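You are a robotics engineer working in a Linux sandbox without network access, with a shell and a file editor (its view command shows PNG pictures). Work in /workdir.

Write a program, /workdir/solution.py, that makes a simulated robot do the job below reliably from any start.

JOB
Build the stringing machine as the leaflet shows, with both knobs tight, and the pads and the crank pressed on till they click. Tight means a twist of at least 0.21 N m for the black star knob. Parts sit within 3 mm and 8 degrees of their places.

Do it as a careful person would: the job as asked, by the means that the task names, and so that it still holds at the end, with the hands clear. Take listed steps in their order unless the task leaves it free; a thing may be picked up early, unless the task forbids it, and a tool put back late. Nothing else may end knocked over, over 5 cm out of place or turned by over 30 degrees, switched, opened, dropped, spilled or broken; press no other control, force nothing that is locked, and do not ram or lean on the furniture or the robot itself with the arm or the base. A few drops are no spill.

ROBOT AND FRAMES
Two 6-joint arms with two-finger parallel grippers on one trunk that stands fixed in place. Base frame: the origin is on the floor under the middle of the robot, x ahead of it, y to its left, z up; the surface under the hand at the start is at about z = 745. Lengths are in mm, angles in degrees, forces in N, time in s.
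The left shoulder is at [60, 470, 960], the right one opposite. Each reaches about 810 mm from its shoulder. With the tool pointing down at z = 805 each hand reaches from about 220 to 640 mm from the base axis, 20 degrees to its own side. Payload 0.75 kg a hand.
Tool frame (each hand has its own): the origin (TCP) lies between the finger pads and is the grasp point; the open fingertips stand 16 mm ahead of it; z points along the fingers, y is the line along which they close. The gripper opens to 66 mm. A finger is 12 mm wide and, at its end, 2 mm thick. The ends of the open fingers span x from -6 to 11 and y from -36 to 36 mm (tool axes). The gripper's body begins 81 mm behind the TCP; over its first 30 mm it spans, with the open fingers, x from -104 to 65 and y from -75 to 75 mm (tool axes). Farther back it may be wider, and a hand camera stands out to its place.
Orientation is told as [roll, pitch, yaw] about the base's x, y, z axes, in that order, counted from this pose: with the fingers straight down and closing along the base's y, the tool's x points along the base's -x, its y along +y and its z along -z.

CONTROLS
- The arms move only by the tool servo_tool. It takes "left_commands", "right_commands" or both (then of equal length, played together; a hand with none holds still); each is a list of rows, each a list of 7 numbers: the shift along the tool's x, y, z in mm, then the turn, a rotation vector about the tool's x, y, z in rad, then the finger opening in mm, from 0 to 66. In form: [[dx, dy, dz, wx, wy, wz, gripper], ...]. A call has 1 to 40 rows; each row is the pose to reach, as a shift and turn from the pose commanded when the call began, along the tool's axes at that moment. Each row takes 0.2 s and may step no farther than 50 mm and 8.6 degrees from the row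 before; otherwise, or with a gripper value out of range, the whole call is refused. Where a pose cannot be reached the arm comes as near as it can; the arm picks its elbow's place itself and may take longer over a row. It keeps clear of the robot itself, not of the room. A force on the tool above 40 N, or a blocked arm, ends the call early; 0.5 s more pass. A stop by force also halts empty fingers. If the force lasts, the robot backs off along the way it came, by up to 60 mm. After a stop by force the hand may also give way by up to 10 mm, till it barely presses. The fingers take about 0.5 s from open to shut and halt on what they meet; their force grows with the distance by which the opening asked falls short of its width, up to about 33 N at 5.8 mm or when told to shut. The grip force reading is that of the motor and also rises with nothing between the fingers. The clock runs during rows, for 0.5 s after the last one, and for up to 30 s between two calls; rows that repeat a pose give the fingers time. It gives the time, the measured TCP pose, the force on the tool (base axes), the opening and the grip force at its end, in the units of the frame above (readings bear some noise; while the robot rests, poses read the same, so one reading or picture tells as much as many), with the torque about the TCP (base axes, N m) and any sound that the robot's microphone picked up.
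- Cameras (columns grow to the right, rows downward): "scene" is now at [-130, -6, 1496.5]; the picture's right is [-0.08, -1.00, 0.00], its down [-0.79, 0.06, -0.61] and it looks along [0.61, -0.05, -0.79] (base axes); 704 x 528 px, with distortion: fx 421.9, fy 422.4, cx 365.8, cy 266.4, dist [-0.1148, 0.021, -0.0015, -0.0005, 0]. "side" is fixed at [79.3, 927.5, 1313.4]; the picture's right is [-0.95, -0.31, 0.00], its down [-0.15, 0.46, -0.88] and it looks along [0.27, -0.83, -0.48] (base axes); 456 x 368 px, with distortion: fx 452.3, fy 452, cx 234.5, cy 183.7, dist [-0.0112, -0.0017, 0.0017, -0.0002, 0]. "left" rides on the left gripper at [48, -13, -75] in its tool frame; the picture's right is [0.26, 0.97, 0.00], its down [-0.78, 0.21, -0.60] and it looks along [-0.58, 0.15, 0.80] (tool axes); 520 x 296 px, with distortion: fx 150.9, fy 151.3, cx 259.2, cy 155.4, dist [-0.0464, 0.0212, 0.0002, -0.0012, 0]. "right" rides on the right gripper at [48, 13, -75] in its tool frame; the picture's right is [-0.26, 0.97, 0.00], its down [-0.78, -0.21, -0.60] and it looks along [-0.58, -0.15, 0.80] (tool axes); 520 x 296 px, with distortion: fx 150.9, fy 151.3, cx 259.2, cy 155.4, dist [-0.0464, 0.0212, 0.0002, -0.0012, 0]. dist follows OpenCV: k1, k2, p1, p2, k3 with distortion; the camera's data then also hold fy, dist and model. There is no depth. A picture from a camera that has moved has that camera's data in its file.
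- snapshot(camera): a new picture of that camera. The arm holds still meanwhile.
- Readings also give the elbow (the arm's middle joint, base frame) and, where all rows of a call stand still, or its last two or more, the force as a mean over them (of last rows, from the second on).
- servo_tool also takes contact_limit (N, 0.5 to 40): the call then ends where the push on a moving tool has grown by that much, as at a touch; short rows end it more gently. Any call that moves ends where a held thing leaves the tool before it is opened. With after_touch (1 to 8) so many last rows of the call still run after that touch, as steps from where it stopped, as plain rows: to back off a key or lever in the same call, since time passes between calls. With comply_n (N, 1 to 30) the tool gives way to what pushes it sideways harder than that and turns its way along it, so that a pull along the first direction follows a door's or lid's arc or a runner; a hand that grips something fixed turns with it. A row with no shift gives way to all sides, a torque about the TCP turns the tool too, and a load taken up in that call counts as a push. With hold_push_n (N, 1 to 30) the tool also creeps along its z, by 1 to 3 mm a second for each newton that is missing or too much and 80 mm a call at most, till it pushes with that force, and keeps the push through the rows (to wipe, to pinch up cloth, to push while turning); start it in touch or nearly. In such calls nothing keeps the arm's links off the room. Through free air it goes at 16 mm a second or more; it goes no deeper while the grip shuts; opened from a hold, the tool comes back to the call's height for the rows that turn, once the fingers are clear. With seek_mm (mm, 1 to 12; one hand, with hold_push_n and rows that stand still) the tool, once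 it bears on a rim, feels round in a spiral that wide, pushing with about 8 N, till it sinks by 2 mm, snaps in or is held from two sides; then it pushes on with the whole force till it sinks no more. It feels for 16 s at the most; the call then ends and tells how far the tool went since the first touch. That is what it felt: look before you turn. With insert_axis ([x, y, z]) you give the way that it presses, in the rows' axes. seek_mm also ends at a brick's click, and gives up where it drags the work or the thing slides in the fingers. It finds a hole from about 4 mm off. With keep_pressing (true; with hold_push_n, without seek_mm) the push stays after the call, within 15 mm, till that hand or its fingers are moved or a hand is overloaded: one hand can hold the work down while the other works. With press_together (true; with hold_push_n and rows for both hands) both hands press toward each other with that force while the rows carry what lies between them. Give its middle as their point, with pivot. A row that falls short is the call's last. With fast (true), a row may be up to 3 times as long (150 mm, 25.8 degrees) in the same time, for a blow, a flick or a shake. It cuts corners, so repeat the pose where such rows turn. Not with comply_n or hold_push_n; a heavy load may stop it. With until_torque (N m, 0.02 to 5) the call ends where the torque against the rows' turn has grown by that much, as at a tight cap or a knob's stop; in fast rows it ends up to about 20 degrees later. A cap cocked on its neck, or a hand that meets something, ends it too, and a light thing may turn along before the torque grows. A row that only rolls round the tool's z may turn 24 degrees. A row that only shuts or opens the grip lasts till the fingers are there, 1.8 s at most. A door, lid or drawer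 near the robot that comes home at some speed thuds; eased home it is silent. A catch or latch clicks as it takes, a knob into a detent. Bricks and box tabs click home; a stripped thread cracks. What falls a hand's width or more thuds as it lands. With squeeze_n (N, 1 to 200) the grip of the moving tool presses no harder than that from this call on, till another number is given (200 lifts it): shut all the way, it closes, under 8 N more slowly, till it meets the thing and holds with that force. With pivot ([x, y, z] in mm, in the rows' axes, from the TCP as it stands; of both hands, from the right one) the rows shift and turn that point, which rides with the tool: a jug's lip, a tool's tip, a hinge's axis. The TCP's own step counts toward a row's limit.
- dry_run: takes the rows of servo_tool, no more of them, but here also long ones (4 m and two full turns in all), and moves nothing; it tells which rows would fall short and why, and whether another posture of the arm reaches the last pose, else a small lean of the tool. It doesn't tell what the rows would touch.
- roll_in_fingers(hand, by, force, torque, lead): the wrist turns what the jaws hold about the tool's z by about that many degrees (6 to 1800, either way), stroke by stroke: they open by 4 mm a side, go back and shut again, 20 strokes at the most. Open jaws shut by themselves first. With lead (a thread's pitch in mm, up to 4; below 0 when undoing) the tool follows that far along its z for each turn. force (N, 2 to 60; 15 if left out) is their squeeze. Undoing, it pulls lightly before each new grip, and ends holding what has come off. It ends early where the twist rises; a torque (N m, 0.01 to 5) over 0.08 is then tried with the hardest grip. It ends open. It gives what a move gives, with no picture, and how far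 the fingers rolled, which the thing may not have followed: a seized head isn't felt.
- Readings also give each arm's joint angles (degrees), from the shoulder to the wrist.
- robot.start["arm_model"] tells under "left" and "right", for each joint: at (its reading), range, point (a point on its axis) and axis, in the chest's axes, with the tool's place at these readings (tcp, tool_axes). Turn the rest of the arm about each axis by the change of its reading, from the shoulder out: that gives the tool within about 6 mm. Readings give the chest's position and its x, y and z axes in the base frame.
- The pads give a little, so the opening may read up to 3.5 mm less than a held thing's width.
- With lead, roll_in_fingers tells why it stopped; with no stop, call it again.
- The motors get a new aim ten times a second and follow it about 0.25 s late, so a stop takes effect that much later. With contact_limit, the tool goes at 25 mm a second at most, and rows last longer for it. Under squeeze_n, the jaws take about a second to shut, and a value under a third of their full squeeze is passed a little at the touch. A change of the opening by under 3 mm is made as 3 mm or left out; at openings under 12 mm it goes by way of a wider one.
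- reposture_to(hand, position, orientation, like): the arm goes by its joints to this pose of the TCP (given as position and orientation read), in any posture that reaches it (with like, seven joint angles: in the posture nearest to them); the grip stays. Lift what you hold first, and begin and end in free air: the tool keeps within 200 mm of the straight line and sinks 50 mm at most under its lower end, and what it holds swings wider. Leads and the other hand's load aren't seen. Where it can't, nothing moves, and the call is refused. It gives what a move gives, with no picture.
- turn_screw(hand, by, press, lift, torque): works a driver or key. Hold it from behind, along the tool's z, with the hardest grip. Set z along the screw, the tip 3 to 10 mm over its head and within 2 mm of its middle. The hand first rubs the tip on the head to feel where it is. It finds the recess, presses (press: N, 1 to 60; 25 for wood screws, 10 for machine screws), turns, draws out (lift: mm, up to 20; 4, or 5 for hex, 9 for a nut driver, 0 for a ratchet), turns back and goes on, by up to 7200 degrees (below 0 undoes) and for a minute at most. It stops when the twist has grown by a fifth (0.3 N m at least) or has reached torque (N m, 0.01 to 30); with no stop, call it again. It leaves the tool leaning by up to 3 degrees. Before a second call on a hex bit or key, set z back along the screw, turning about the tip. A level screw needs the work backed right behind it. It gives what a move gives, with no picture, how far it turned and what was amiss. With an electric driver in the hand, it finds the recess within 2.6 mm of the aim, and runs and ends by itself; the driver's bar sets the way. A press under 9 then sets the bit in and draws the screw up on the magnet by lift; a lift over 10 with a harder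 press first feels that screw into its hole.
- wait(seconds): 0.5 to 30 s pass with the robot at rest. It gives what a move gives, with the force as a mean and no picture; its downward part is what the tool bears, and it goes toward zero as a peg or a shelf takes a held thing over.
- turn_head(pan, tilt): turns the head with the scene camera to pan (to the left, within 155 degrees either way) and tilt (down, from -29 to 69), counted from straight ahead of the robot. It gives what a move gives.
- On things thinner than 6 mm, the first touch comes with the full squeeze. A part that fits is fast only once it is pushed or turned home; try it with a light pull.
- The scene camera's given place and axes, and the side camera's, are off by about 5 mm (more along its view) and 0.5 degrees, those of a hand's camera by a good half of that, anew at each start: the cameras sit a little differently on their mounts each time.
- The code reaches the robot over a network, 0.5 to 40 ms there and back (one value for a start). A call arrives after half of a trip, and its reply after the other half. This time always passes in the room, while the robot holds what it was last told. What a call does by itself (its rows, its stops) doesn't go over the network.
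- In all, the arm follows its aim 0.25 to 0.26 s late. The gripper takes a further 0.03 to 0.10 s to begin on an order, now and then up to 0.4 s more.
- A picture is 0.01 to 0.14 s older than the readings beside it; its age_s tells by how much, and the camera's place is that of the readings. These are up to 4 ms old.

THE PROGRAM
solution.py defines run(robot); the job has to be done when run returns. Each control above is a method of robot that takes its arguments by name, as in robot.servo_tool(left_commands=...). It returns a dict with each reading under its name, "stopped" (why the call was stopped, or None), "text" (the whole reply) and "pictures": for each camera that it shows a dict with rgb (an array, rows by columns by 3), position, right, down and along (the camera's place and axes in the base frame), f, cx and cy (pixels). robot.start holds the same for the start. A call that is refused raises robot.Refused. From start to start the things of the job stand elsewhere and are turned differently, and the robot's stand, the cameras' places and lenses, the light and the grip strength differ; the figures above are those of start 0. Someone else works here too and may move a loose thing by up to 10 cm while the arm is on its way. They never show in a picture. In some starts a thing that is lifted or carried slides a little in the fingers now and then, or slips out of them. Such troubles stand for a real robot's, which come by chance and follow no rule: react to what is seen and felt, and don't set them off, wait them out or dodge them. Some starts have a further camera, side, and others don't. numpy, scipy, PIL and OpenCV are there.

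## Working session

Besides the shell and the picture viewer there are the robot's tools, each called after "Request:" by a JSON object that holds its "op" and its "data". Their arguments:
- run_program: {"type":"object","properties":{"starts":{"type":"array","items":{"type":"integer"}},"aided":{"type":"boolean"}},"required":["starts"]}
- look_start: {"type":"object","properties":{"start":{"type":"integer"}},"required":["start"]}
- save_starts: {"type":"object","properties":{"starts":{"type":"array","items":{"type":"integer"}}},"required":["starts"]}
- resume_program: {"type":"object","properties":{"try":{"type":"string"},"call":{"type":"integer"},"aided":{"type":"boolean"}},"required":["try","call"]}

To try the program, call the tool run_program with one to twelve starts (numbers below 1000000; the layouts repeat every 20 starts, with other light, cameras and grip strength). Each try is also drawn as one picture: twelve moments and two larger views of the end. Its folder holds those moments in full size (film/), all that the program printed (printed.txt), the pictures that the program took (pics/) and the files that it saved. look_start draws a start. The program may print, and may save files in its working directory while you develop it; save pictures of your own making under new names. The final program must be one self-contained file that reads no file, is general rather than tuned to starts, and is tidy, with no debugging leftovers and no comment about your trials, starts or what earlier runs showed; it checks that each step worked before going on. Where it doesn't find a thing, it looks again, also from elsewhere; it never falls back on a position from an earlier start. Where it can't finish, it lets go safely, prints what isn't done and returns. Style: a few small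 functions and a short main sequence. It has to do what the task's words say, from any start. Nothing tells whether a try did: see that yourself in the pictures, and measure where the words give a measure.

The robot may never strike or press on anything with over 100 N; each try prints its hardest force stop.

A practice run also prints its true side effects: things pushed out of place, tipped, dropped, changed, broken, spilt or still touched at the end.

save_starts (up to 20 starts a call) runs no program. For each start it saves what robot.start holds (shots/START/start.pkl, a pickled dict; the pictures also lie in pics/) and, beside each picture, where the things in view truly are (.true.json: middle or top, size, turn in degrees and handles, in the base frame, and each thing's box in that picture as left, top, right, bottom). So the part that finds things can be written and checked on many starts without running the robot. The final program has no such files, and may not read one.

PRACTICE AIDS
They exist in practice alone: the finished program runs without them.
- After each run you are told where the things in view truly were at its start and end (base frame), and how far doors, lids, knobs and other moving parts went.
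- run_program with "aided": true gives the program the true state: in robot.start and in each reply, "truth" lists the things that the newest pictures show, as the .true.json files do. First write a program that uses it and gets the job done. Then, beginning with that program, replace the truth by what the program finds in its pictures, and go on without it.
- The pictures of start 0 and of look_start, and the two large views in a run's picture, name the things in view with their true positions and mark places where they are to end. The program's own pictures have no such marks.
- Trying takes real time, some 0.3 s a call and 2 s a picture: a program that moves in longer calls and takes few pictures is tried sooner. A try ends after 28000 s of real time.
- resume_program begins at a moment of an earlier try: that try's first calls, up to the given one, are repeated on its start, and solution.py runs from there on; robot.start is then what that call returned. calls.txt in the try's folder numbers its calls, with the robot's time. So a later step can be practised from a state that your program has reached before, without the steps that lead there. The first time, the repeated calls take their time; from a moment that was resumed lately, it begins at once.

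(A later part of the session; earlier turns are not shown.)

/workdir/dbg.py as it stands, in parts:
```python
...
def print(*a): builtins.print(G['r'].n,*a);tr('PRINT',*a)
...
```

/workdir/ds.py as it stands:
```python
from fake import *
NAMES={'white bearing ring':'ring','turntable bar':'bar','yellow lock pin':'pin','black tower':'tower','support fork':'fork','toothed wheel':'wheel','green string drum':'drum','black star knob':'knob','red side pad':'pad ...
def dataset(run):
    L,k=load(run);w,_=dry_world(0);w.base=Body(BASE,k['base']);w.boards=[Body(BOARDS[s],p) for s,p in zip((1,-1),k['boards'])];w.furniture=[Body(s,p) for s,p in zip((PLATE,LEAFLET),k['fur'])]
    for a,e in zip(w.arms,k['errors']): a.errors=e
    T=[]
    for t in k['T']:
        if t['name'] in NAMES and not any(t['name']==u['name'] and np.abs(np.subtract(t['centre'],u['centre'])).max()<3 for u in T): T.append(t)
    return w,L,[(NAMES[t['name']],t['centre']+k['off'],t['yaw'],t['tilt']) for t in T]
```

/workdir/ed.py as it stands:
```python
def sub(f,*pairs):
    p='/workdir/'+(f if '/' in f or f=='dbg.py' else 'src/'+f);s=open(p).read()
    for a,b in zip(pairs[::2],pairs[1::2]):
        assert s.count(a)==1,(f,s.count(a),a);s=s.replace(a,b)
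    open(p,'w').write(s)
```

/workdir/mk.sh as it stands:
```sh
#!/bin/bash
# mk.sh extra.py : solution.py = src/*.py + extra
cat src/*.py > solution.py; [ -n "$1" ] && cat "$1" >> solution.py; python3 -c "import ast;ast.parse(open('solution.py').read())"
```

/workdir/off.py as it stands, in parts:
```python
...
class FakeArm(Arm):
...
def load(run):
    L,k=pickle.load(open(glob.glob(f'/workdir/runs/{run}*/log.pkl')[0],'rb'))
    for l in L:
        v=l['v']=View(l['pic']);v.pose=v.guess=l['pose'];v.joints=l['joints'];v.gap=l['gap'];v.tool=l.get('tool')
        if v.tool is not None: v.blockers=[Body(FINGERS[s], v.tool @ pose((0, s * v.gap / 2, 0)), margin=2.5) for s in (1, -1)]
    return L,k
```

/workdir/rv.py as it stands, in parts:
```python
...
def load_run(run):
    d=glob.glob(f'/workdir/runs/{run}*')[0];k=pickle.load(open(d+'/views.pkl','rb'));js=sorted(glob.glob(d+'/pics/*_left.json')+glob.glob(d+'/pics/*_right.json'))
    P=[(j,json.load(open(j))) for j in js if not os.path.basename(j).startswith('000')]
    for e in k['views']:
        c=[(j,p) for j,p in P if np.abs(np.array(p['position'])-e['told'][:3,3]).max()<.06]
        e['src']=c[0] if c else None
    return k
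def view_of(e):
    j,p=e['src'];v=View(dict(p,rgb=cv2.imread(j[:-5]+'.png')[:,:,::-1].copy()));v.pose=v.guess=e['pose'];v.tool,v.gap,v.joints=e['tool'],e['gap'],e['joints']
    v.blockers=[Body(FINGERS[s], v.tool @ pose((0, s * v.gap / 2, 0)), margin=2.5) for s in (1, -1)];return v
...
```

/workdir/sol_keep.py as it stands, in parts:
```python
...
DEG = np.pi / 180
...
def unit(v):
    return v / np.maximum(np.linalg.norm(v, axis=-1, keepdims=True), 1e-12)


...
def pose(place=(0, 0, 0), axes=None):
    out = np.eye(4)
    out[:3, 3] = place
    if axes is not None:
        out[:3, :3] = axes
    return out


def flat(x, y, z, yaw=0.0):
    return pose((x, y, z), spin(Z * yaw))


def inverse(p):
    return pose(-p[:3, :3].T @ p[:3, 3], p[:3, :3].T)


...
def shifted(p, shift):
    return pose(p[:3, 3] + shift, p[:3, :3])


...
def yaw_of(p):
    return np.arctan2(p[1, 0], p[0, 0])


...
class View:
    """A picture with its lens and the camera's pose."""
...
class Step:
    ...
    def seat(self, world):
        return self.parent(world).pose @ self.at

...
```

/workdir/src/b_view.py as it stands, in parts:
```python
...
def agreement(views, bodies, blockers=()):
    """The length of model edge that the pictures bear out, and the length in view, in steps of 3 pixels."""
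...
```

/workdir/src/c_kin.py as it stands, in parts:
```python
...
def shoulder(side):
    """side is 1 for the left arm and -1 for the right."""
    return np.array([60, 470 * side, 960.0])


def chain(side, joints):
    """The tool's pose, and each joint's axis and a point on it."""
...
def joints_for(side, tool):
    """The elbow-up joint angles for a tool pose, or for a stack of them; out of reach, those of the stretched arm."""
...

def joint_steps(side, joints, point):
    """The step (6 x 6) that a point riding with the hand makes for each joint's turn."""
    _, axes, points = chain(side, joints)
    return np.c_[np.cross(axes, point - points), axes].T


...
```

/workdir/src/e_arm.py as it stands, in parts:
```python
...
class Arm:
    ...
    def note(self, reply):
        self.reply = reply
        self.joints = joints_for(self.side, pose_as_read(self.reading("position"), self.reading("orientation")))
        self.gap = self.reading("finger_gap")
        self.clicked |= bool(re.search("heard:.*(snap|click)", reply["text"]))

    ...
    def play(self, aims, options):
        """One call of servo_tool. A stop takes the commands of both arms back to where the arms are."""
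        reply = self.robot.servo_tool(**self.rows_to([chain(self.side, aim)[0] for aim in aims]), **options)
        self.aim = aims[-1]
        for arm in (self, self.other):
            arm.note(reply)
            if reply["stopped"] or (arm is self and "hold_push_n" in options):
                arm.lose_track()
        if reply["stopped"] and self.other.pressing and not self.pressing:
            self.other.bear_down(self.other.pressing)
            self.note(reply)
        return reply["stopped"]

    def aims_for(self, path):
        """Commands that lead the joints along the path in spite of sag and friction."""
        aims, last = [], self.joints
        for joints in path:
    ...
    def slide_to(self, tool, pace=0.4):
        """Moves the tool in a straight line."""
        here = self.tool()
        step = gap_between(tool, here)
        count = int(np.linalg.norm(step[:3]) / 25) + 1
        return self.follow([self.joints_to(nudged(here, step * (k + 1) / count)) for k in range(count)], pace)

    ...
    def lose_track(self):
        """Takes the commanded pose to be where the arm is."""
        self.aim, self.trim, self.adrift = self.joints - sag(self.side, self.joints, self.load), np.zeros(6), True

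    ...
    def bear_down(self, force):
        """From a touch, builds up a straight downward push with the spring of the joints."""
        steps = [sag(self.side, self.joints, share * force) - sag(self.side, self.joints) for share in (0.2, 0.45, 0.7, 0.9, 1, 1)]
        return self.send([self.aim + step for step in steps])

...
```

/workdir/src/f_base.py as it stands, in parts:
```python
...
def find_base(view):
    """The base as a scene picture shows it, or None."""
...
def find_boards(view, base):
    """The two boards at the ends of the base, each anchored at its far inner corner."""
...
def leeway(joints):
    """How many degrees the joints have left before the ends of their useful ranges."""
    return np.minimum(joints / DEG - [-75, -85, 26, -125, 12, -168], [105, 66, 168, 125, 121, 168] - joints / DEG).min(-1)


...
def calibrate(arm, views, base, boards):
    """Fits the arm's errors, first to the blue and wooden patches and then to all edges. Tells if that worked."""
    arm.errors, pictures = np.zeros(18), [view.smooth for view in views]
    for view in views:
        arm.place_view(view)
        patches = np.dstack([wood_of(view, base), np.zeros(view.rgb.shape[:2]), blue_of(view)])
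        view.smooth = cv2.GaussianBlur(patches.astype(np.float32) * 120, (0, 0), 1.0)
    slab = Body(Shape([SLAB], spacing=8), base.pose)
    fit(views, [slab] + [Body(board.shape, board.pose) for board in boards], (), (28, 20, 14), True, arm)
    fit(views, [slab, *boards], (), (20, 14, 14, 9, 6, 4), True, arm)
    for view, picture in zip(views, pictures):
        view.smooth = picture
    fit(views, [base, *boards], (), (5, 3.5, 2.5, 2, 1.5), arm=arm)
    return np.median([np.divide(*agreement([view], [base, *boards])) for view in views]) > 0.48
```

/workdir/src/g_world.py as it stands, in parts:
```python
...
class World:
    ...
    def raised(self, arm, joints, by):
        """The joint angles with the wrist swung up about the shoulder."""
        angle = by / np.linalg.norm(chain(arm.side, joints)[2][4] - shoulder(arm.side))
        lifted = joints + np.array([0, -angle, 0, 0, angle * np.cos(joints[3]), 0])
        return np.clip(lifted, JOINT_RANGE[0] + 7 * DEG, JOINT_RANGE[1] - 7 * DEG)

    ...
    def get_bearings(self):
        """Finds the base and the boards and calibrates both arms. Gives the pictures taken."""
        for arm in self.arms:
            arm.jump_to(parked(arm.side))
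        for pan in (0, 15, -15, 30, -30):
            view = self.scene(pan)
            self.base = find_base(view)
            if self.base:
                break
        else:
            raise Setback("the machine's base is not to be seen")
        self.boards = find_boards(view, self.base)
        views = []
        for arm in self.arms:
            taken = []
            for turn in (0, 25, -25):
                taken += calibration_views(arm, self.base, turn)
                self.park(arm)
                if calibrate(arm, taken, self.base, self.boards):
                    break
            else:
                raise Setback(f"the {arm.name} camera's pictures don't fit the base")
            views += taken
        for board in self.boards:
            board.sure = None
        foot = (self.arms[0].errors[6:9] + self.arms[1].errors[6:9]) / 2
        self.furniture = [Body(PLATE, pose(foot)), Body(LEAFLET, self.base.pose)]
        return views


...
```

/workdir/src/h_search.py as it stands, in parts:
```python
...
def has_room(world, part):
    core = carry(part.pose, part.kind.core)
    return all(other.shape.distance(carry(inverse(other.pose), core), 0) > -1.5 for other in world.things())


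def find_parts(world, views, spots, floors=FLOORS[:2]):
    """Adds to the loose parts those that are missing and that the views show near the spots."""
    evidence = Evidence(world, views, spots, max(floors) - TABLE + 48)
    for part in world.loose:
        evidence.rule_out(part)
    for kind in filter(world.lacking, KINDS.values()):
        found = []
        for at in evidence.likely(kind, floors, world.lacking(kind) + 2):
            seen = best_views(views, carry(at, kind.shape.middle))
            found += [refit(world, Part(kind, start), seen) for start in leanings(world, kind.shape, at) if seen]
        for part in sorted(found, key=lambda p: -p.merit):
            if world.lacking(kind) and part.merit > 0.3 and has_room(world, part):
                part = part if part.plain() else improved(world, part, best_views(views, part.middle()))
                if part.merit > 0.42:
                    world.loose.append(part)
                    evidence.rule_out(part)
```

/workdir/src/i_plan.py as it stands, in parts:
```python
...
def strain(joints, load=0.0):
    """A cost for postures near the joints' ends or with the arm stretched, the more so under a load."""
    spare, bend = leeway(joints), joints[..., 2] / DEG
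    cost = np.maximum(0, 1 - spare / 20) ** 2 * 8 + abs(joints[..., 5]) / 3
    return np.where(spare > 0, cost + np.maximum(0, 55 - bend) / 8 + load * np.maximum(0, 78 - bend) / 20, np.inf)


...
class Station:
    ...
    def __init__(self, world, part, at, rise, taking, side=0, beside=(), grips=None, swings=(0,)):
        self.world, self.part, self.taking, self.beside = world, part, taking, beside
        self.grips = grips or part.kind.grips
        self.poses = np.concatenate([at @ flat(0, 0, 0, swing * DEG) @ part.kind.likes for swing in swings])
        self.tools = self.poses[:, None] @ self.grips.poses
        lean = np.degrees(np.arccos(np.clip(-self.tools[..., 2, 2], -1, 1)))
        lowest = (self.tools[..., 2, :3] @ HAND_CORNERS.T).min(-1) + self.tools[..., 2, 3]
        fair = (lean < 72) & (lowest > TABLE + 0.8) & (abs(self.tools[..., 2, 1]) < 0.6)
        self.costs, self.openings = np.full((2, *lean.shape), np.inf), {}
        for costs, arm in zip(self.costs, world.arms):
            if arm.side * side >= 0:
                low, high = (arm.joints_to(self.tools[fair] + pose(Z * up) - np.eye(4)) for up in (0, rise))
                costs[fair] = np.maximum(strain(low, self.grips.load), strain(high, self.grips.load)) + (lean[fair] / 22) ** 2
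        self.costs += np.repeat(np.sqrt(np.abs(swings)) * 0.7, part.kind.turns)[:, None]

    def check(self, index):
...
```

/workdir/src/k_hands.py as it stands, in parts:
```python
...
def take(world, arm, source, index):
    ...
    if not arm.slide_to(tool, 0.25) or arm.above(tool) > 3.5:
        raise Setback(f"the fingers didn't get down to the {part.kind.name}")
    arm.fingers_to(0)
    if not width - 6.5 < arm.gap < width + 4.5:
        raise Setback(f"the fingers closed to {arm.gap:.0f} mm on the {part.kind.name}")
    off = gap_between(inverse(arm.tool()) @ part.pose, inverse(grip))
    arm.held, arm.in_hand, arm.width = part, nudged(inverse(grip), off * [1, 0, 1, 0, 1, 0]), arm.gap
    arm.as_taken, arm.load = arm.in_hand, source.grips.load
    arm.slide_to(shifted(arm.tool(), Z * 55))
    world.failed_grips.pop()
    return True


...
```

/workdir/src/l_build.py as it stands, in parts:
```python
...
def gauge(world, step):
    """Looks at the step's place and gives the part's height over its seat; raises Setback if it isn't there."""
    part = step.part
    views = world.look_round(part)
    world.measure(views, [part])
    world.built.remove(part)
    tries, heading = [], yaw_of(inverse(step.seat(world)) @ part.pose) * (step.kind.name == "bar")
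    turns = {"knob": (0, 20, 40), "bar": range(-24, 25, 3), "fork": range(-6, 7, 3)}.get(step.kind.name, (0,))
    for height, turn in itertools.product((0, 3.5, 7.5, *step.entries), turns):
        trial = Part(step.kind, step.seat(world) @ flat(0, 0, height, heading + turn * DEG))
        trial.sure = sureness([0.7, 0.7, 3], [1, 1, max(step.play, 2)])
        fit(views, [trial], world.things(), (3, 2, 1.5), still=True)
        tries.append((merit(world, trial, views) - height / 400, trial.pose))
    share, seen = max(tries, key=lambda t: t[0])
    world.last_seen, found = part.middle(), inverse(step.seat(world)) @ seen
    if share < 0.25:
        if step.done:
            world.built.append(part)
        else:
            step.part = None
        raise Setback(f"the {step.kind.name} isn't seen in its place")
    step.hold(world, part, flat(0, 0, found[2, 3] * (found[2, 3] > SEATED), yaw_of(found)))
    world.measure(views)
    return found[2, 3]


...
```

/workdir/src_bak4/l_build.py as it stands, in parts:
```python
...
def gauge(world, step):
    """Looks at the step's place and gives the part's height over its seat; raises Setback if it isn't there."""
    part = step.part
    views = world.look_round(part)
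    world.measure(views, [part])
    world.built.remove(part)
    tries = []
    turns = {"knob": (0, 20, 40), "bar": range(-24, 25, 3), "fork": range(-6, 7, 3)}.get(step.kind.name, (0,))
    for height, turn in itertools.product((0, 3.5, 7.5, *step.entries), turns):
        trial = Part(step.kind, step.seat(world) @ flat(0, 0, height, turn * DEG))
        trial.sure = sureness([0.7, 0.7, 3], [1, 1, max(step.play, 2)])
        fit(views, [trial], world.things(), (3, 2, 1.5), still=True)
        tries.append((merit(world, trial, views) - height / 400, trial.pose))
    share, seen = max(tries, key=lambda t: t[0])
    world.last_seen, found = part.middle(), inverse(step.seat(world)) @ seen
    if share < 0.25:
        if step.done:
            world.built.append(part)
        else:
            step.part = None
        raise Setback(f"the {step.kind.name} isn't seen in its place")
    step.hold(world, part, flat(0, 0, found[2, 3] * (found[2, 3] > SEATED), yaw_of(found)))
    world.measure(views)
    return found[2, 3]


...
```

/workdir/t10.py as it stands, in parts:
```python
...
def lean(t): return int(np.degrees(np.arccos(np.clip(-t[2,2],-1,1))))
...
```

```bash
cd /workdir; rm -rf src_bak5; cp -r src src_bak5; python3 - <<'E'
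from ed import sub
sub('l_build.py',
'''    tries, heading = [], yaw_of(inverse(step.seat(world)) @ part.pose) * (step.kind.name == "bar")
    turns = {"knob": (0, 20, 40), "bar": range(-24, 25, 3), "fork": range(-6, 7, 3)}.get(step.kind.name, (0,))
''','''    tries, turns = [], {"knob": (0, 20, 40), "bar": range(-36, 37, 3), "fork": range(-6, 7, 3)}.get(step.kind.name, (0,))
''','flat(0, 0, height, heading + turn * DEG))','flat(0, 0, height, turn * DEG))')
sub('f_base.py',
'''    """Fits the arm's errors, first to the blue and wooden patches and then to all edges. Tells if that worked."""
    arm.errors, pictures = np.zeros(18), [view.smooth for view in views]
''','''    """Fits the arm's errors, first to the blue and wooden patches and then to all edges. Tells how well the base fits."""
    arm.errors, pictures = np.zeros(18), [view.smooth for view in views]
    for board in boards:
        board.pose = board.guess
''',
'''    return np.median([np.divide(*agreement([view], [base, *boards])) for view in views]) > 0.48
''','''    return np.divide(*agreement(views, [base], boards))
''',
'''    return np.minimum(joints / DEG - [-75, -85, 26, -125, 12, -168], [105, 66, 168, 125, 121, 168] - joints / DEG).min(-1)
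''','''    spare = np.minimum(joints / DEG - [-75, -85, 26, -125, 12, -168], [105, 66, 168, 125, 121, 168] - joints / DEG).min(-1)
    return np.minimum(spare, (wrist_place(joints)[0] - 100) / 4)
''')
sub('c_kin.py',
'''def joint_steps(''','''def wrist_place(joints):
    """How far out from the shoulder and how far over it the wrist is."""
    upper, fore = joints[..., 1], joints[..., 1] + joints[..., 2]
    return 60 * np.cos(upper) + 300 * (np.sin(upper) + np.sin(fore)), 300 * (np.cos(upper) + np.cos(fore)) - 60 * np.sin(upper)


def joint_steps(''')
sub('g_world.py',
'''        """The joint angles with the wrist swung up about the shoulder."""
        angle = by / np.linalg.norm(chain(arm.side, joints)[2][4] - shoulder(arm.side))
        lifted = joints + np.array([0, -angle, 0, 0, angle * np.cos(joints[3]), 0])
''','''        """The joint angles with the wrist swung up about the shoulder, but not in over it."""
        reach, height = wrist_place(joints)
        inward = reach - np.sqrt(max(reach ** 2 + height ** 2 - (height + by) ** 2, min(reach, 220) ** 2))
        tool, _, points = chain(arm.side, joints)
        step = (joints_for(arm.side, shifted(tool, Z * by - inward * unit((points[4] - points[0]) * (1 - Z)))) - joints)[1:3]
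        lifted = joints + np.r_[0, step, 0, -step.sum() * np.cos(joints[3]), 0]
''',
'''            for turn in (0, 25, -25):
''','''            for turn, enough in ((0, 0.65), (25, 0.6), (-25, 0.5)):
''','''                if calibrate(arm, taken, self.base, self.boards):
''','''                if calibrate(arm, taken, self.base, self.boards) > enough:
''')
sub('h_search.py','''                if part.merit > 0.42:
''','''                if part.merit > 0.42 and has_room(world, part):
''')
sub('e_arm.py',
'''        self.aim = aims[-1]
        for arm in (self, self.other):
            arm.note(reply)
            if reply["stopped"] or (arm is self and "hold_push_n" in options):
                arm.lose_track()
        if reply["stopped"] and self.other.pressing and not self.pressing:
            self.other.bear_down(self.other.pressing)
            self.note(reply)
        return reply["stopped"]
''','''        self.aim = aims[-1]
        for arm in (self, self.other):
            arm.note(reply)
            if reply["stopped"]:
                arm.lose_track()
        astray = abs(self.aim - self.joints).max() > 10 * DEG
        if astray or "hold_push_n" in options:
            self.lose_track()
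        if reply["stopped"] and self.other.pressing and not self.pressing:
            self.other.bear_down(self.other.pressing)
            self.note(reply)
        return reply["stopped"] or astray
''')
sub('k_hands.py','''    arm.slide_to(shifted(arm.tool(), Z * 55))
    world.failed_grips.pop()
''','''    world.failed_grips.pop()
    arm.slide_to(shifted(arm.tool(), Z * 55))
''')
sub('i_plan.py','''                costs[fair] = np.maximum(strain(low, self.grips.load), strain(high, self.grips.load)) + (lean[fair] / 22) ** 2
''','''                costs[fair] = np.maximum(strain(low, self.grips.load), strain(high, self.grips.load)) + (lean[fair] / 22) ** 2
                costs += self.grips.load * max(0, np.linalg.norm((at[:3, 3] - shoulder(arm.side))[:2]) - 600) / 20
''')
E
cat src/b_view.py | sed -n '1,400p' | grep -n "def \|guess" ; cat t24.py; cat t10.py
```

```text
7:    """A shape at a pose. sure (6 x 6) weighs a step away from the pose in guess; None fixes the pose.
9:    With a parent, guess is told in the parent's frame.
12:    def __init__(self, shape, at, sure=None, margin=-0.25):
13:        self.shape, self.pose, self.guess, self.sure, self.margin = shape, at, at, sure, margin
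17:def sureness(shift, turn):
25:    def __init__(self, picture):
33:        self.pose = self.guess = self.told
36:    def pixels(self, points):
47:    def rays(self, pixels):
53:    def on_level(self, pixels, z):
57:    def inside(self, pixels, border=3):
61:    def colours(self, pixels):
66:    def unhidden(self, points, bodies):
73:    def free_of(self, bodies):
80:    def shows(self, points):
90:    def __init__(self, view, bodies, blockers=(), outline=False):
106:    def keep(self, rows):
110:    def points(self):
114:    def search(self, reach):
128:    def misfit(self, points, tolerance):
136:    def slopes(self, points):
144:def equations(found, free, tolerance, arm):
161:        effect, guess = np.zeros((6, size)), thing.parent.pose @ thing.guess if thing.parent else thing.guess
164:            effect[:, slots[id(thing.parent)]] = -levered(guess[:3, 3] - thing.parent.pose[:3, 3])
166:        weights, pull = weights + weighed @ effect, pull - weighed @ gap_between(thing.pose, guess)
173:def fit(views, bodies, blockers=(), reaches=(4, 2.5, 1.5), outline=False, arm=None, still=False):
193:def agreement(views, bodies, blockers=()):
from rv import *
np.set_printoptions(precision=1,suppress=True,linewidth=200)
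def calib_data(run):
    d=glob.glob(f'/workdir/runs/{run}*')[0];k=load_run(run)
    j=sorted(glob.glob(d+'/pics/*_scene.json'))[1];sv=View(dict(json.load(open(j)),rgb=cv2.imread(j[:-5]+'.png')[:,:,::-1].copy()))
    out={}
    for h in ('left','right'):
        E=[e for e in k['views'] if e['hand']==h and e['src']][:10];out[h]=[view_of(e) for e in E]
    return sv,out,k
def share(V,B): return np.median([np.divide(*agreement([v],B)) for v in V]),np.divide(*agreement(V,B))
if __name__=='__main__':
  for run in sys.argv[1:]:
    t0=time.time();sv,VV,k=calib_data(run);base=find_base(sv);boards=find_boards(sv,base);b0=[b.pose.copy() for b in boards];o=run[-2:]+' '
    for h in VV:
        a=FakeArm(h);ok=calibrate(a,VV[h],base,boards)
        o+=' | %s all %.2f base %.2f foot %s moved %s'%(ok,share(VV[h],[base,*boards])[0],share(VV[h],[base])[1],a.errors[6:9],(boards[h=='right'].pose-b0[h=='right'])[:2,3])
    print(o,'%.0fs'%(time.time()-t0),flush=True)
from ds import *
import sys,os
def truth_parts(w,T):
    out=[]
    for t in T:
        if t['name'] not in NAMES: continue
        k=KINDS[NAMES[t['name']]];c=np.array(t['centre'],float)
        if any(p.kind is k and np.linalg.norm(p.middle()-c)<5 for p in out): continue
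        R=spin(Z*t['yaw']*DEG)
        if t['tilt']>45: R=R@(k.rests[1] if k.name=='crank' else spin(Z*np.pi/2)@k.rests[1])
        p=Part(k,laid(k.shape,R,0));p.pose=shifted(p.pose,c*[1,1,0]);L=leanings(w,k.shape,p.pose);p.pose=min(L[:3],key=lambda a:abs(carry(a,k.shape.middle)[2]-c[2]));out.append(p)
    return out+[Part(KINDS['holder'],w.boards[0].pose@flat(-105,-65,9))]
def lean(t): return int(np.degrees(np.arccos(np.clip(-t[2,2],-1,1))))
if __name__=='__main__':
 for s in map(int,sys.argv[1:]):
    w,T=dry_world(s);w.loose=truth_parts(w,T);w.base.pose=shifted(w.base.pose,np.array(eval(os.environ.get("SH","0,0,0"))));o='';t0=time.time()
    for st in leaflet():
        seat=st.seat(w);side=st.side(w);beside=[];h=''
        if side:
            hold=holding_pose(w,w.arms[int(side>0)],seat[:3,3])
            if hold is None: h='NOH'
            else:
                beside=hand_at(hold,0)
                if lean(hold)>35: h='h%d'%lean(hold)
        part=max((p for p in w.loose if p.kind is st.kind),key=lambda p:p.middle()[1]*side)
        goal=Station(w,part,seat,st.entries[0]+22,False,side,beside,swings=range(-30,31,10) if st.kind.name=='bar' else (0,));cost,legs=next_leg(w,part,goal)
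        o+=' %s%s'%(st.kind.name[:3],'%.0f'%cost)
        if st.kind.name=='bar': o+=str([(round(wrapped(yaw_of(inverse(seat)@t.poses[t.choice(a,g)[1]]),np.pi)/DEG),round(w.arms[a].joints_to(t.tools[t.choice(a,g)[1:]])[2]/DEG),round(w.arms[a].joints_to(f.tools[f.choice(a,g)[1:]])[2]/DEG),lean(t.tools[t.choice(a,g)[1:]]),float(part.kind.grips.costs[g])) for f,t,a,g in legs])
        if cost>18: o+='('+','.join('%s%d>%d'%('LR'[a],lean(f.tools[f.choice(a,g)[1:]]),lean(t.tools[t.choice(a,g)[1:]])) for f,t,a,g in legs)+')'
        w.loose.remove(part);o+=h
        part.pose=seat;st.part=part;w.built.append(part)
        if st.kind.name=='knob':
            try: k=plan_strokes(w,w.arms[int(side<0)],part,seat,beside);o+='[%d,%d]'%(k.span,lean(k.grip))
            except Setback: o+='[NOSTROKE]'
    print(s,'%.0fs'%(time.time()-t0),o,flush=True)
```

```bash
cd /workdir; sed -n '60,202p' src/b_view.py; grep -n "class Body" -A16 src/a_geom.py
```

```text
    def colours(self, pixels):
        where = pixels.reshape(len(pixels), -1, 2).astype(np.float32)
        found = cv2.remap(self.smooth, where, None, cv2.INTER_LINEAR, borderMode=cv2.BORDER_REPLICATE)
        return found.reshape(*pixels.shape[:-1], 3)

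    def unhidden(self, points, bodies):
        seen = np.ones(len(points), bool)
        for body in bodies:
            back = inverse(body.pose)
            seen &= ~body.shape.hides(carry(back, self.pose[:3, 3]), carry(back, points), body.margin)
        return seen

    def free_of(self, bodies):
        """A mask of the pixels that neither the fingers nor the bodies cover."""
        height, width = self.rgb.shape[:2]
        pixels = np.stack(np.meshgrid(np.arange(1.5, width, 4), np.arange(1.5, height, 4)), -1)
        free = self.unhidden(self.pose[:3, 3] + self.rays(pixels) * 2000, [*bodies, *self.blockers])
        return cv2.resize(cv2.erode(free.reshape(pixels.shape[:2]).astype(np.float32), None), (width, height))

    def shows(self, points):
        """Which points it shows from near by and from well above."""
        rays = points - self.pose[:3, 3]
        return (self.inside(self.pixels(points), 12) & self.unhidden(points, self.blockers)
                & (np.linalg.norm(rays, axis=1) < 400) & (unit(rays)[:, 2] < -0.55))


class Edges:
    """The edge samples of some bodies that a view shows, and the picture's edges near them."""

    def __init__(self, view, bodies, blockers=(), outline=False):
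        self.view, self.bodies = view, bodies
        picks = [body.shape.facing(carry(inverse(body.pose), view.pose[:3, 3]), outline) for body in bodies]
        self.owner = np.concatenate([np.full(len(p), i) for i, p in enumerate(picks)])
        self.index = np.concatenate(picks)
        self.local = np.vstack([b.shape.points[p] for b, p in zip(bodies, picks)])
        steps = np.vstack([b.shape.tangents[p] * b.shape.lengths[p, None] @ b.pose[:3, :3].T
                           for b, p in zip(bodies, picks)])
        points = self.points()
        self.at = view.pixels(points)
        along = (view.pixels(points + 0.1 * steps) - self.at) * 10
        self.normal = unit(along[:, ::-1] * [1, -1])
        self.weight = np.minimum(np.linalg.norm(along, axis=1) / 3, 1)
        self.keep(view.inside(self.at))
        self.keep(view.unhidden(self.points(), [*bodies, *blockers, *view.blockers]))

    def keep(self, rows):
        for name in ("owner", "index", "local", "at", "normal", "weight"):
            setattr(self, name, getattr(self, name)[rows])

    def points(self):
        poses = np.array([body.pose for body in self.bodies])[self.owner]
        return np.einsum("nij,nj->ni", poses[:, :3, :3], self.local) + poses[:, :3, 3]

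    def search(self, reach):
        """Notes each step in colour along the samples' normals, within reach pixels."""
        offsets = np.arange(-np.ceil(reach) - 1.5, np.ceil(reach) + 1.6, 0.5)
        line = self.at[:, None] + self.normal[:, None] * offsets[:, None]
        beside = (self.normal[:, ::-1] * [1, -1])[:, None]
        colours = sum(self.view.colours(line + beside * k) for k in (-1, 0, 1)) / 3
        slope = np.linalg.norm(colours[:, 2:] - colours[:, :-2], axis=2)
        slope /= np.sqrt(colours[:, 1:-1].mean(2) / 150 + 0.25)
        low, mid, high = slope[:, :-2], slope[:, 1:-1], slope[:, 2:]
        self.found = offsets[2:-2] + 0.25 * (low - high) / np.minimum(low - 2 * mid + high, -1e-6)
        self.strength = np.where((mid > low) & (mid >= high), np.clip((mid - 3) / 12, 0, 1), 0)
        self.strength *= np.sqrt(mid / (slope.max(1, keepdims=True) + 1e-6))
        self.found = np.where(self.strength > 0, self.found, 0)

    def misfit(self, points, tolerance):
        """Each sample's distance from its likeliest edge in pixels, and the trust in that edge."""
        moved = ((self.view.pixels(points) - self.at) * self.normal).sum(1)
        apart = self.found - moved[:, None]
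        trust = self.strength / (1 + (apart / tolerance) ** 2) ** 2
        rows, best = np.arange(len(points)), trust.argmax(1)
        return apart[rows, best], trust[rows, best]

    def slopes(self, points):
        """How each sample's pixel moves along its normal for a shift of its point."""
        axes = self.view.pose[:3, :3]
        local = (points - self.view.pose[:3, 3]) @ axes
        scaled = self.normal * self.view.focal / local[:, 2:]
        return np.c_[scaled, -(scaled * local[:, :2]).sum(1) / local[:, 2]] @ axes.T


def equations(found, free, tolerance, arm):
    """The normal equations of the edges for a step of each free thing and, last, of the arm's errors."""
    slots = {id(thing): slice(6 * k, 6 * k + 6) for k, thing in enumerate(free)}
    size = 6 * len(free) + (len(arm.errors) if arm else 0)
    weights, pull = np.zeros((size, size)), np.zeros(size)
    for edges in found:
        points, view = edges.points(), edges.view
        apart, trust = edges.misfit(points, tolerance)
        slopes, effect = edges.slopes(points), np.zeros((len(points), size))
        for thing, share in [(view, -1)] + [(b, edges.owner[:, None] == k) for k, b in enumerate(edges.bodies)]:
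            if id(thing) in slots:
                effect[:, slots[id(thing)]] = share * np.c_[slopes, np.cross(points - thing.pose[:3, 3], slopes)]
        if arm:
            effect[:, 6 * len(free):] = effect[:, slots[id(view)]] @ arm.camera_steps(view.joints)[1]
        weighed = effect.T * (trust * edges.weight / (0.4 + 0.4 * tolerance ** 2))
        weights, pull = weights + weighed @ effect, pull + weighed @ apart
    for thing in free:
        effect, guess = np.zeros((6, size)), thing.parent.pose @ thing.guess if thing.parent else thing.guess
        effect[:, slots[id(thing)]] = np.eye(6)
        if id(thing.parent) in slots:
            effect[:, slots[id(thing.parent)]] = -levered(guess[:3, 3] - thing.parent.pose[:3, 3])
        weighed = effect.T @ thing.sure
        weights, pull = weights + weighed @ effect, pull - weighed @ gap_between(thing.pose, guess)
    if arm:
        weights[6 * len(free):, 6 * len(free):] += np.diag(ERROR_SPREADS ** -2)
        pull[6 * len(free):] -= arm.errors * ERROR_SPREADS ** -2
    return weights, pull


def fit(views, bodies, blockers=(), reaches=(4, 2.5, 1.5), outline=False, arm=None, still=False):
    """Moves the free bodies, the free views unless still, and the arm's errors till model and pictures agree.

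    Gives the covariance of all that was free.
    """
    free = [thing for thing in (*bodies, *(() if still else views)) if thing.sure is not None]
    for reach in reaches:
        found = [edges for edges in (Edges(view, bodies, blockers, outline) for view in views) if len(edges.at)]
        for edges in found:
            edges.search(reach)
        for tolerance in (0.7 * reach, 0.5 * reach, 0.35 * reach):
            weights, pull = equations(found, free, tolerance, arm)
            step = np.linalg.solve(weights, pull)
            for k, thing in enumerate(free):
                thing.pose = nudged(thing.pose, step[6 * k:6 * k + 6])
            if arm:
                arm.correct(step[6 * len(free):], views)
    return np.linalg.inv(weights)


def agreement(views, bodies, blockers=()):
    """The length of model edge that the pictures bear out, and the length in view, in steps of 3 pixels."""
    borne, shown = 0.0, 1e-6
    for view in views:
        edges = Edges(view, bodies, blockers)
        if len(edges.at):
            edges.search(1.5)
            borne += edges.misfit(edges.points(), 1.2)[1] @ edges.weight
            shown += edges.weight.sum()
    return borne, shown
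```

```bash
cd /workdir; ./mk.sh; cat > t24.py <<'E'
from rv import *
np.set_printoptions(precision=1,suppress=True,linewidth=200)
def calib_data(run):
    d=glob.glob(f'/workdir/runs/{run}*')[0];k=load_run(run)
    j=sorted(glob.glob(d+'/pics/*_scene.json'))[1];sv=View(dict(json.load(open(j)),rgb=cv2.imread(j[:-5]+'.png')[:,:,::-1].copy()))
    out={}
    for h in ('left','right'):
        E=[e for e in k['views'] if e['hand']==h and e['src']][:10];out[h]=[view_of(e) for e in E]
    return sv,out,k
def share(V,B): return np.median([np.divide(*agreement([v],B)) for v in V]),np.divide(*agreement(V,B))
if __name__=='__main__':
  for run in sys.argv[1:]:
    t0=time.time();sv,VV,k=calib_data(run);base=find_base(sv);boards=find_boards(sv,base);b0=[b.pose.copy() for b in boards];o=run[-2:]+' '
    for h in VV:
        a=FakeArm(h);ok=calibrate(a,VV[h],base,boards if os.environ.get('BOTH') else [boards[h=='right']])
        o+=' | %.2f foot %s moved %s'%(ok,a.errors[6:9],np.array([(b.pose-c)[:2,3] for b,c in zip(boards,b0)]).ravel())
    print(o,'%.0fs'%(time.time()-t0),flush=True)
E
export OMP_NUM_THREADS=1 OPENBLAS_NUM_THREADS=1; R="039_start43 039_start44 039_start47 039_start48 039_start49 039_start50 039_start51 039_start56 039_start57 039_start58"; BOTH=1 python3 t24.py $R > o1.txt 2>&1 & python3 t24.py $R > o2.txt 2>&1; wait; cat o1.txt o2.txt
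```

```text
43  | 0.77 foot [-4.6 -0.2  0.7] moved [ 0.1 -2.5  0.1  0.5] | 0.73 foot [-7.3 -0.3 -0. ] moved [ 0.7 -3.6  0.2  1.4] 2s
44  | 0.76 foot [ 4.2 -5.   0.4] moved [-1.2  1.9 -0.6  0.3] | 0.72 foot [13.3 -1.  -1.8] moved [-2.2  2.9 -0.5  1. ] 2s
47  | 0.79 foot [ 0.7 23.5  1.8] moved [-0.3 -3.3 -1.8 -3.7] | 0.73 foot [-3.5 15.8 -0.9] moved [-0.6 -2.2 -1.8 -2.8] 2s
48  | 0.79 foot [ 7.4 -1.5  1. ] moved [-2.3 -8.4 -0.6  2.7] | 0.75 foot [ 3.2 -0.1 -0.2] moved [-2.8 -9.3 -0.4  2.9] 2s
49  | 0.77 foot [-13.3   9.1   2. ] moved [-0.8  8.2  2.4 -6.1] | 0.73 foot [-11.1   7.2   0.3] moved [-1.2  7.8  2.6 -5.2] 2s
50  | 0.78 foot [11.2 16.3  2.8] moved [ 2.1  8.9  8.4 -3.1] | 0.75 foot [-14.2  17.8  -0.4] moved [ 2.   8.4  9.4 -3.5] 2s
51  | 0.76 foot [-6.8  1.2 -0.1] moved [-4.4  9.9 -1.1 -4.3] | 0.73 foot [11.1 -4.9 -0.3] moved [-5.5  8.  -1.2 -3.3] 2s
56  | 0.76 foot [ -5.2 -11.4  -0.1] moved [-1.1  2.1  1.9 -0.4] | 0.71 foot [  2.5 -14.6  -0.1] moved [-1.6  2.6  2.6  0.6] 2s
57  | 0.75 foot [-5.1 -2.3  2.6] moved [-0.8  0.5 -1.3 -0.5] | 0.73 foot [-5.5 -1.9 -0.4] moved [-1.4 -0.5 -0.9 -0.2] 2s
58  | 0.76 foot [-22.   -4.9  -0.3] moved [ 1.   8.2  2.4 -0.1] | 0.73 foot [-9.7 -7.9 -1.8] moved [-0.   8.1  2.  -0.1] 2s
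43  | 0.78 foot [-4.2  0.4  0.4] moved [ 0.2 -2.5  0.   0. ] | 0.73 foot [-8.  -0.6  0.2] moved [ 0.2 -2.5  0.1  1.4] 2s
44  | 0.76 foot [ 4.3 -4.9  0.1] moved [-1.2  1.9  0.   0. ] | 0.72 foot [13.2 -1.  -1.9] moved [-1.2  1.9 -0.6  1. ] 2s
47  | 0.79 foot [ 0.7 23.5  1.7] moved [-0.2 -3.3  0.   0. ] | 0.73 foot [-4.1 16.  -1. ] moved [-0.2 -3.3 -1.8 -2.9] 2s
48  | 0.79 foot [ 7.3 -1.4  1.2] moved [-2.3 -8.4  0.   0. ] | 0.75 foot [ 3.  -0.3 -0.4] moved [-2.3 -8.4 -0.3  2.9] 2s
49  | 0.78 foot [-13.2   8.9   2.1] moved [-0.8  8.2  0.   0. ] | 0.73 foot [-11.1   7.4  -0.2] moved [-0.8  8.2  2.7 -5.2] 2s
50  | 0.78 foot [11.3 16.1  2.4] moved [2.3 8.9 0.  0. ] | 0.75 foot [-14.6  17.7  -0.7] moved [ 2.3  8.9  9.5 -3.5] 2s
51  | 0.76 foot [-7.8  1.5  0.4] moved [-4.5  9.9  0.   0. ] | 0.73 foot [10.8 -5.1 -0.2] moved [-4.5  9.9 -1.2 -3.3] 2s
56  | 0.76 foot [ -5.4 -11.4   0.2] moved [-1.2  2.1  0.   0. ] | 0.71 foot [  2.1 -14.7  -0.3] moved [-1.2  2.1  2.6  0.6] 2s
57  | 0.76 foot [-5.3 -2.1  2.8] moved [-0.8  0.5  0.   0. ] | 0.73 foot [-5.5 -2.1 -0.4] moved [-0.8  0.5 -0.9 -0.2] 2s
58  | 0.76 foot [-22.2  -4.6  -0.1] moved [1.  8.2 0.  0. ] | 0.73 foot [-9.7 -7.8 -2.2] moved [ 1.   8.2  2.  -0.1] 2s
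```

```bash
cd /workdir; export OMP_NUM_THREADS=1 OPENBLAS_NUM_THREADS=1; python3 t10.py 0 1 2 3 4 5 6 7 8 9 > o1.txt 2>&1 & python3 t10.py 10 11 12 13 14 15 16 17 18 19 > o2.txt 2>&1; wait; cat o1.txt o2.txt | cut -c1-260
```

```text
0 13s  rin1 bar15[(0, 59, 63, 0, 0.0)] pin2 tow2 tow1 for1 for1 kno26(L10>10,L39>50)[180,7] kno1[180,7] pad2 pad4 pad1 pad3 whe0 dru0 cra1
1 8s  rin3 bar18[(30, 62, 87, 19, 1.4)](L20>19) pin6 tow2 tow1 for2 for3 kno0[180,0] kno1[120,7] pad11 pad4 pad2 pad2 whe0 dru0 cra1
2 7s  rin3 bar20[(20, 72, 79, 30, 1.4)](L30>30) pin6 tow1 tow1 for2 for2 kno0[180,0] kno1[120,7] pad11 pad4 pad2 pad1 whe0 dru0 cra25(R39>50,R0>0)
3 10s  rin1 bar5[(0, 77, 96, 20, 1.4)] pin2 tow0h49 tow5 for1h52 for15 kno0[180,0] kno3[60,24] pad3 pad11 pad1 pad1 whe1 dru1 cra31(R39>50,R0>0)
4 6s  rin12 bar42[(-30, 55, 106, 29, 1.4)](R30>29) pin30(L50>39,R40>49) tow9 tow1h54 for34(L30>29,L29>29) for16NOH kno5[60,32] kno1NOH[120,15] pad0NOH pad6NOH pad20(L50>49) pad5 whe1 dru1 cra27(R39>50,R10>9)
5 11s  rin7 bar5[(0, 72, 108, 10, 0.0)] pin14 tow2 tow1 for1 for0 kno1[180,0] kno1[180,7] pad2 pad1 pad4 pad3 whe0 dru0 cra25(R39>50,R0>0)
6 8s  rin3 bar21[(30, 60, 101, 19, 1.4)](L19>19) pin7 tow1 tow1 for1 for1 kno0[180,0] kno1[120,7] pad11 pad5 pad11 pad2 whe0 dru0 cra42(R9>10,R39>50,R0>0)
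7 10s  rin2 bar8[(0, 68, 85, 19, 1.4)] pin3 tow0h37 tow2 for1h37 for2 kno1h36[180,0] kno1[120,15] pad99(R0>0,R39>49) pad19(R10>10,R39>50) pad1 pad1 whe0 dru0 cra25(R39>50,R0>0)
8 10s  rin2 bar6[(0, 70, 83, 10, 0.7)] pin2 tow1 tow1 for6 for1 kno4[180,7] kno2[180,7] pad87(R30>29,R39>50) pad4 pad1 pad2 whe0 dru0 cra25(R39>50,R0>0)
9 9s  rin2 bar9[(0, 64, 84, 19, 1.4)] pin8 tow1h37 tow2 for1 for3 kno0h36[180,0] kno1[120,15] pad2 pad6 pad1h36 pad2h36 whe0 dru0 cra1
10 9s  rin4 bar20[(0, 44, 113, 0, 0.7)](R0>0) pin8 tow1 tow1 for2 for1 kno1[180,7] kno1[180,7] pad3 pad2 pad2 pad13 whe0 dru0 cra25(R39>50,R0>0)
11 9s  rin3 bar17[(30, 75, 92, 29, 1.4)] pin5 tow0h49 tow6 for14h49 for5 kno1h37[180,0] kno3[60,32] pad2 pad21(R30>59) pad2 pad0 whe2 dru1 cra3
12 10s  rin6 bar18[(-20, 73, 122, 29, 1.4)] pin10 tow1 tow1 for9 for1 kno1[180,7] kno0[180,0] pad2 pad3 pad4 pad2 whe0 dru0 cra25(R39>50,R0>0)
13 10s  rin3 bar82[(0, 57, 97, 10, 1.4)](R10>10) pin8 tow6 tow1 for1 for1 kno1[180,7] kno0[180,0] pad3 pad39(R18>5,R39>50) pad2 pad2 whe0 dru0 cra1
14 9s  rin12 bar9[(0, 66, 106, 20, 1.4)] pin21(L50>49) tow3 tow1h43 for3 for2h36 kno1[120,15] kno0h36[180,0] pad2h36 pad1h36 pad7 pad2 whe0 dru0 cra42(R0>0,R39>50,R0>0)
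15 11s  rin0 bar4[(0, 78, 93, 20, 1.4)] pin2 tow0h43 tow4 for6h52 for4 kno0[180,0] kno2[60,24] pad19(R10>10,R39>50) pad20(R0>0,R39>50) pad19(L10>10,L39>49) pad1 whe1 dru1 cra26(R39>50,R10>9)
16 9s  rin3 bar24[(0, 39, 97, 0, 0.7)](R0>0) pin8 tow1 tow1 for1 for1 kno1[180,7] kno1[180,7] pad23(R0>0,R39>49) pad12 pad2 pad1 whe0 dru0 cra25(R39>50,R0>0)
17 7s  rin4 bar26[(20, 71, 75, 29, 1.4)](L30>29) pin7 tow0 tow1 for4 for2 kno0[180,0] kno1[120,7] pad10 pad20(R10>10,R39>49) pad2 pad10 whe0 dru0 cra1
18 9s  rin3 bar17[(20, 73, 85, 29, 1.4)] pin6 tow0 tow1 for8 for2 kno0[180,0] kno1[120,7] pad3 pad5 pad2 pad2 whe0 dru0 cra1
19 11s  rin3 bar19[(0, 45, 112, 0, 0.7)](R0>0) pin8 tow1 tow1 for1 for0 kno1[180,7] kno1[180,7] pad3 pad1 pad20(L10>10,L39>49) pad2 whe0 dru0 cra29(R39>50,R0>0)
```

```bash
cd /workdir; ./mk.sh dbg.py; grep -n "^RESUME" solution.py
```

```text
2095:RESUME=None
```

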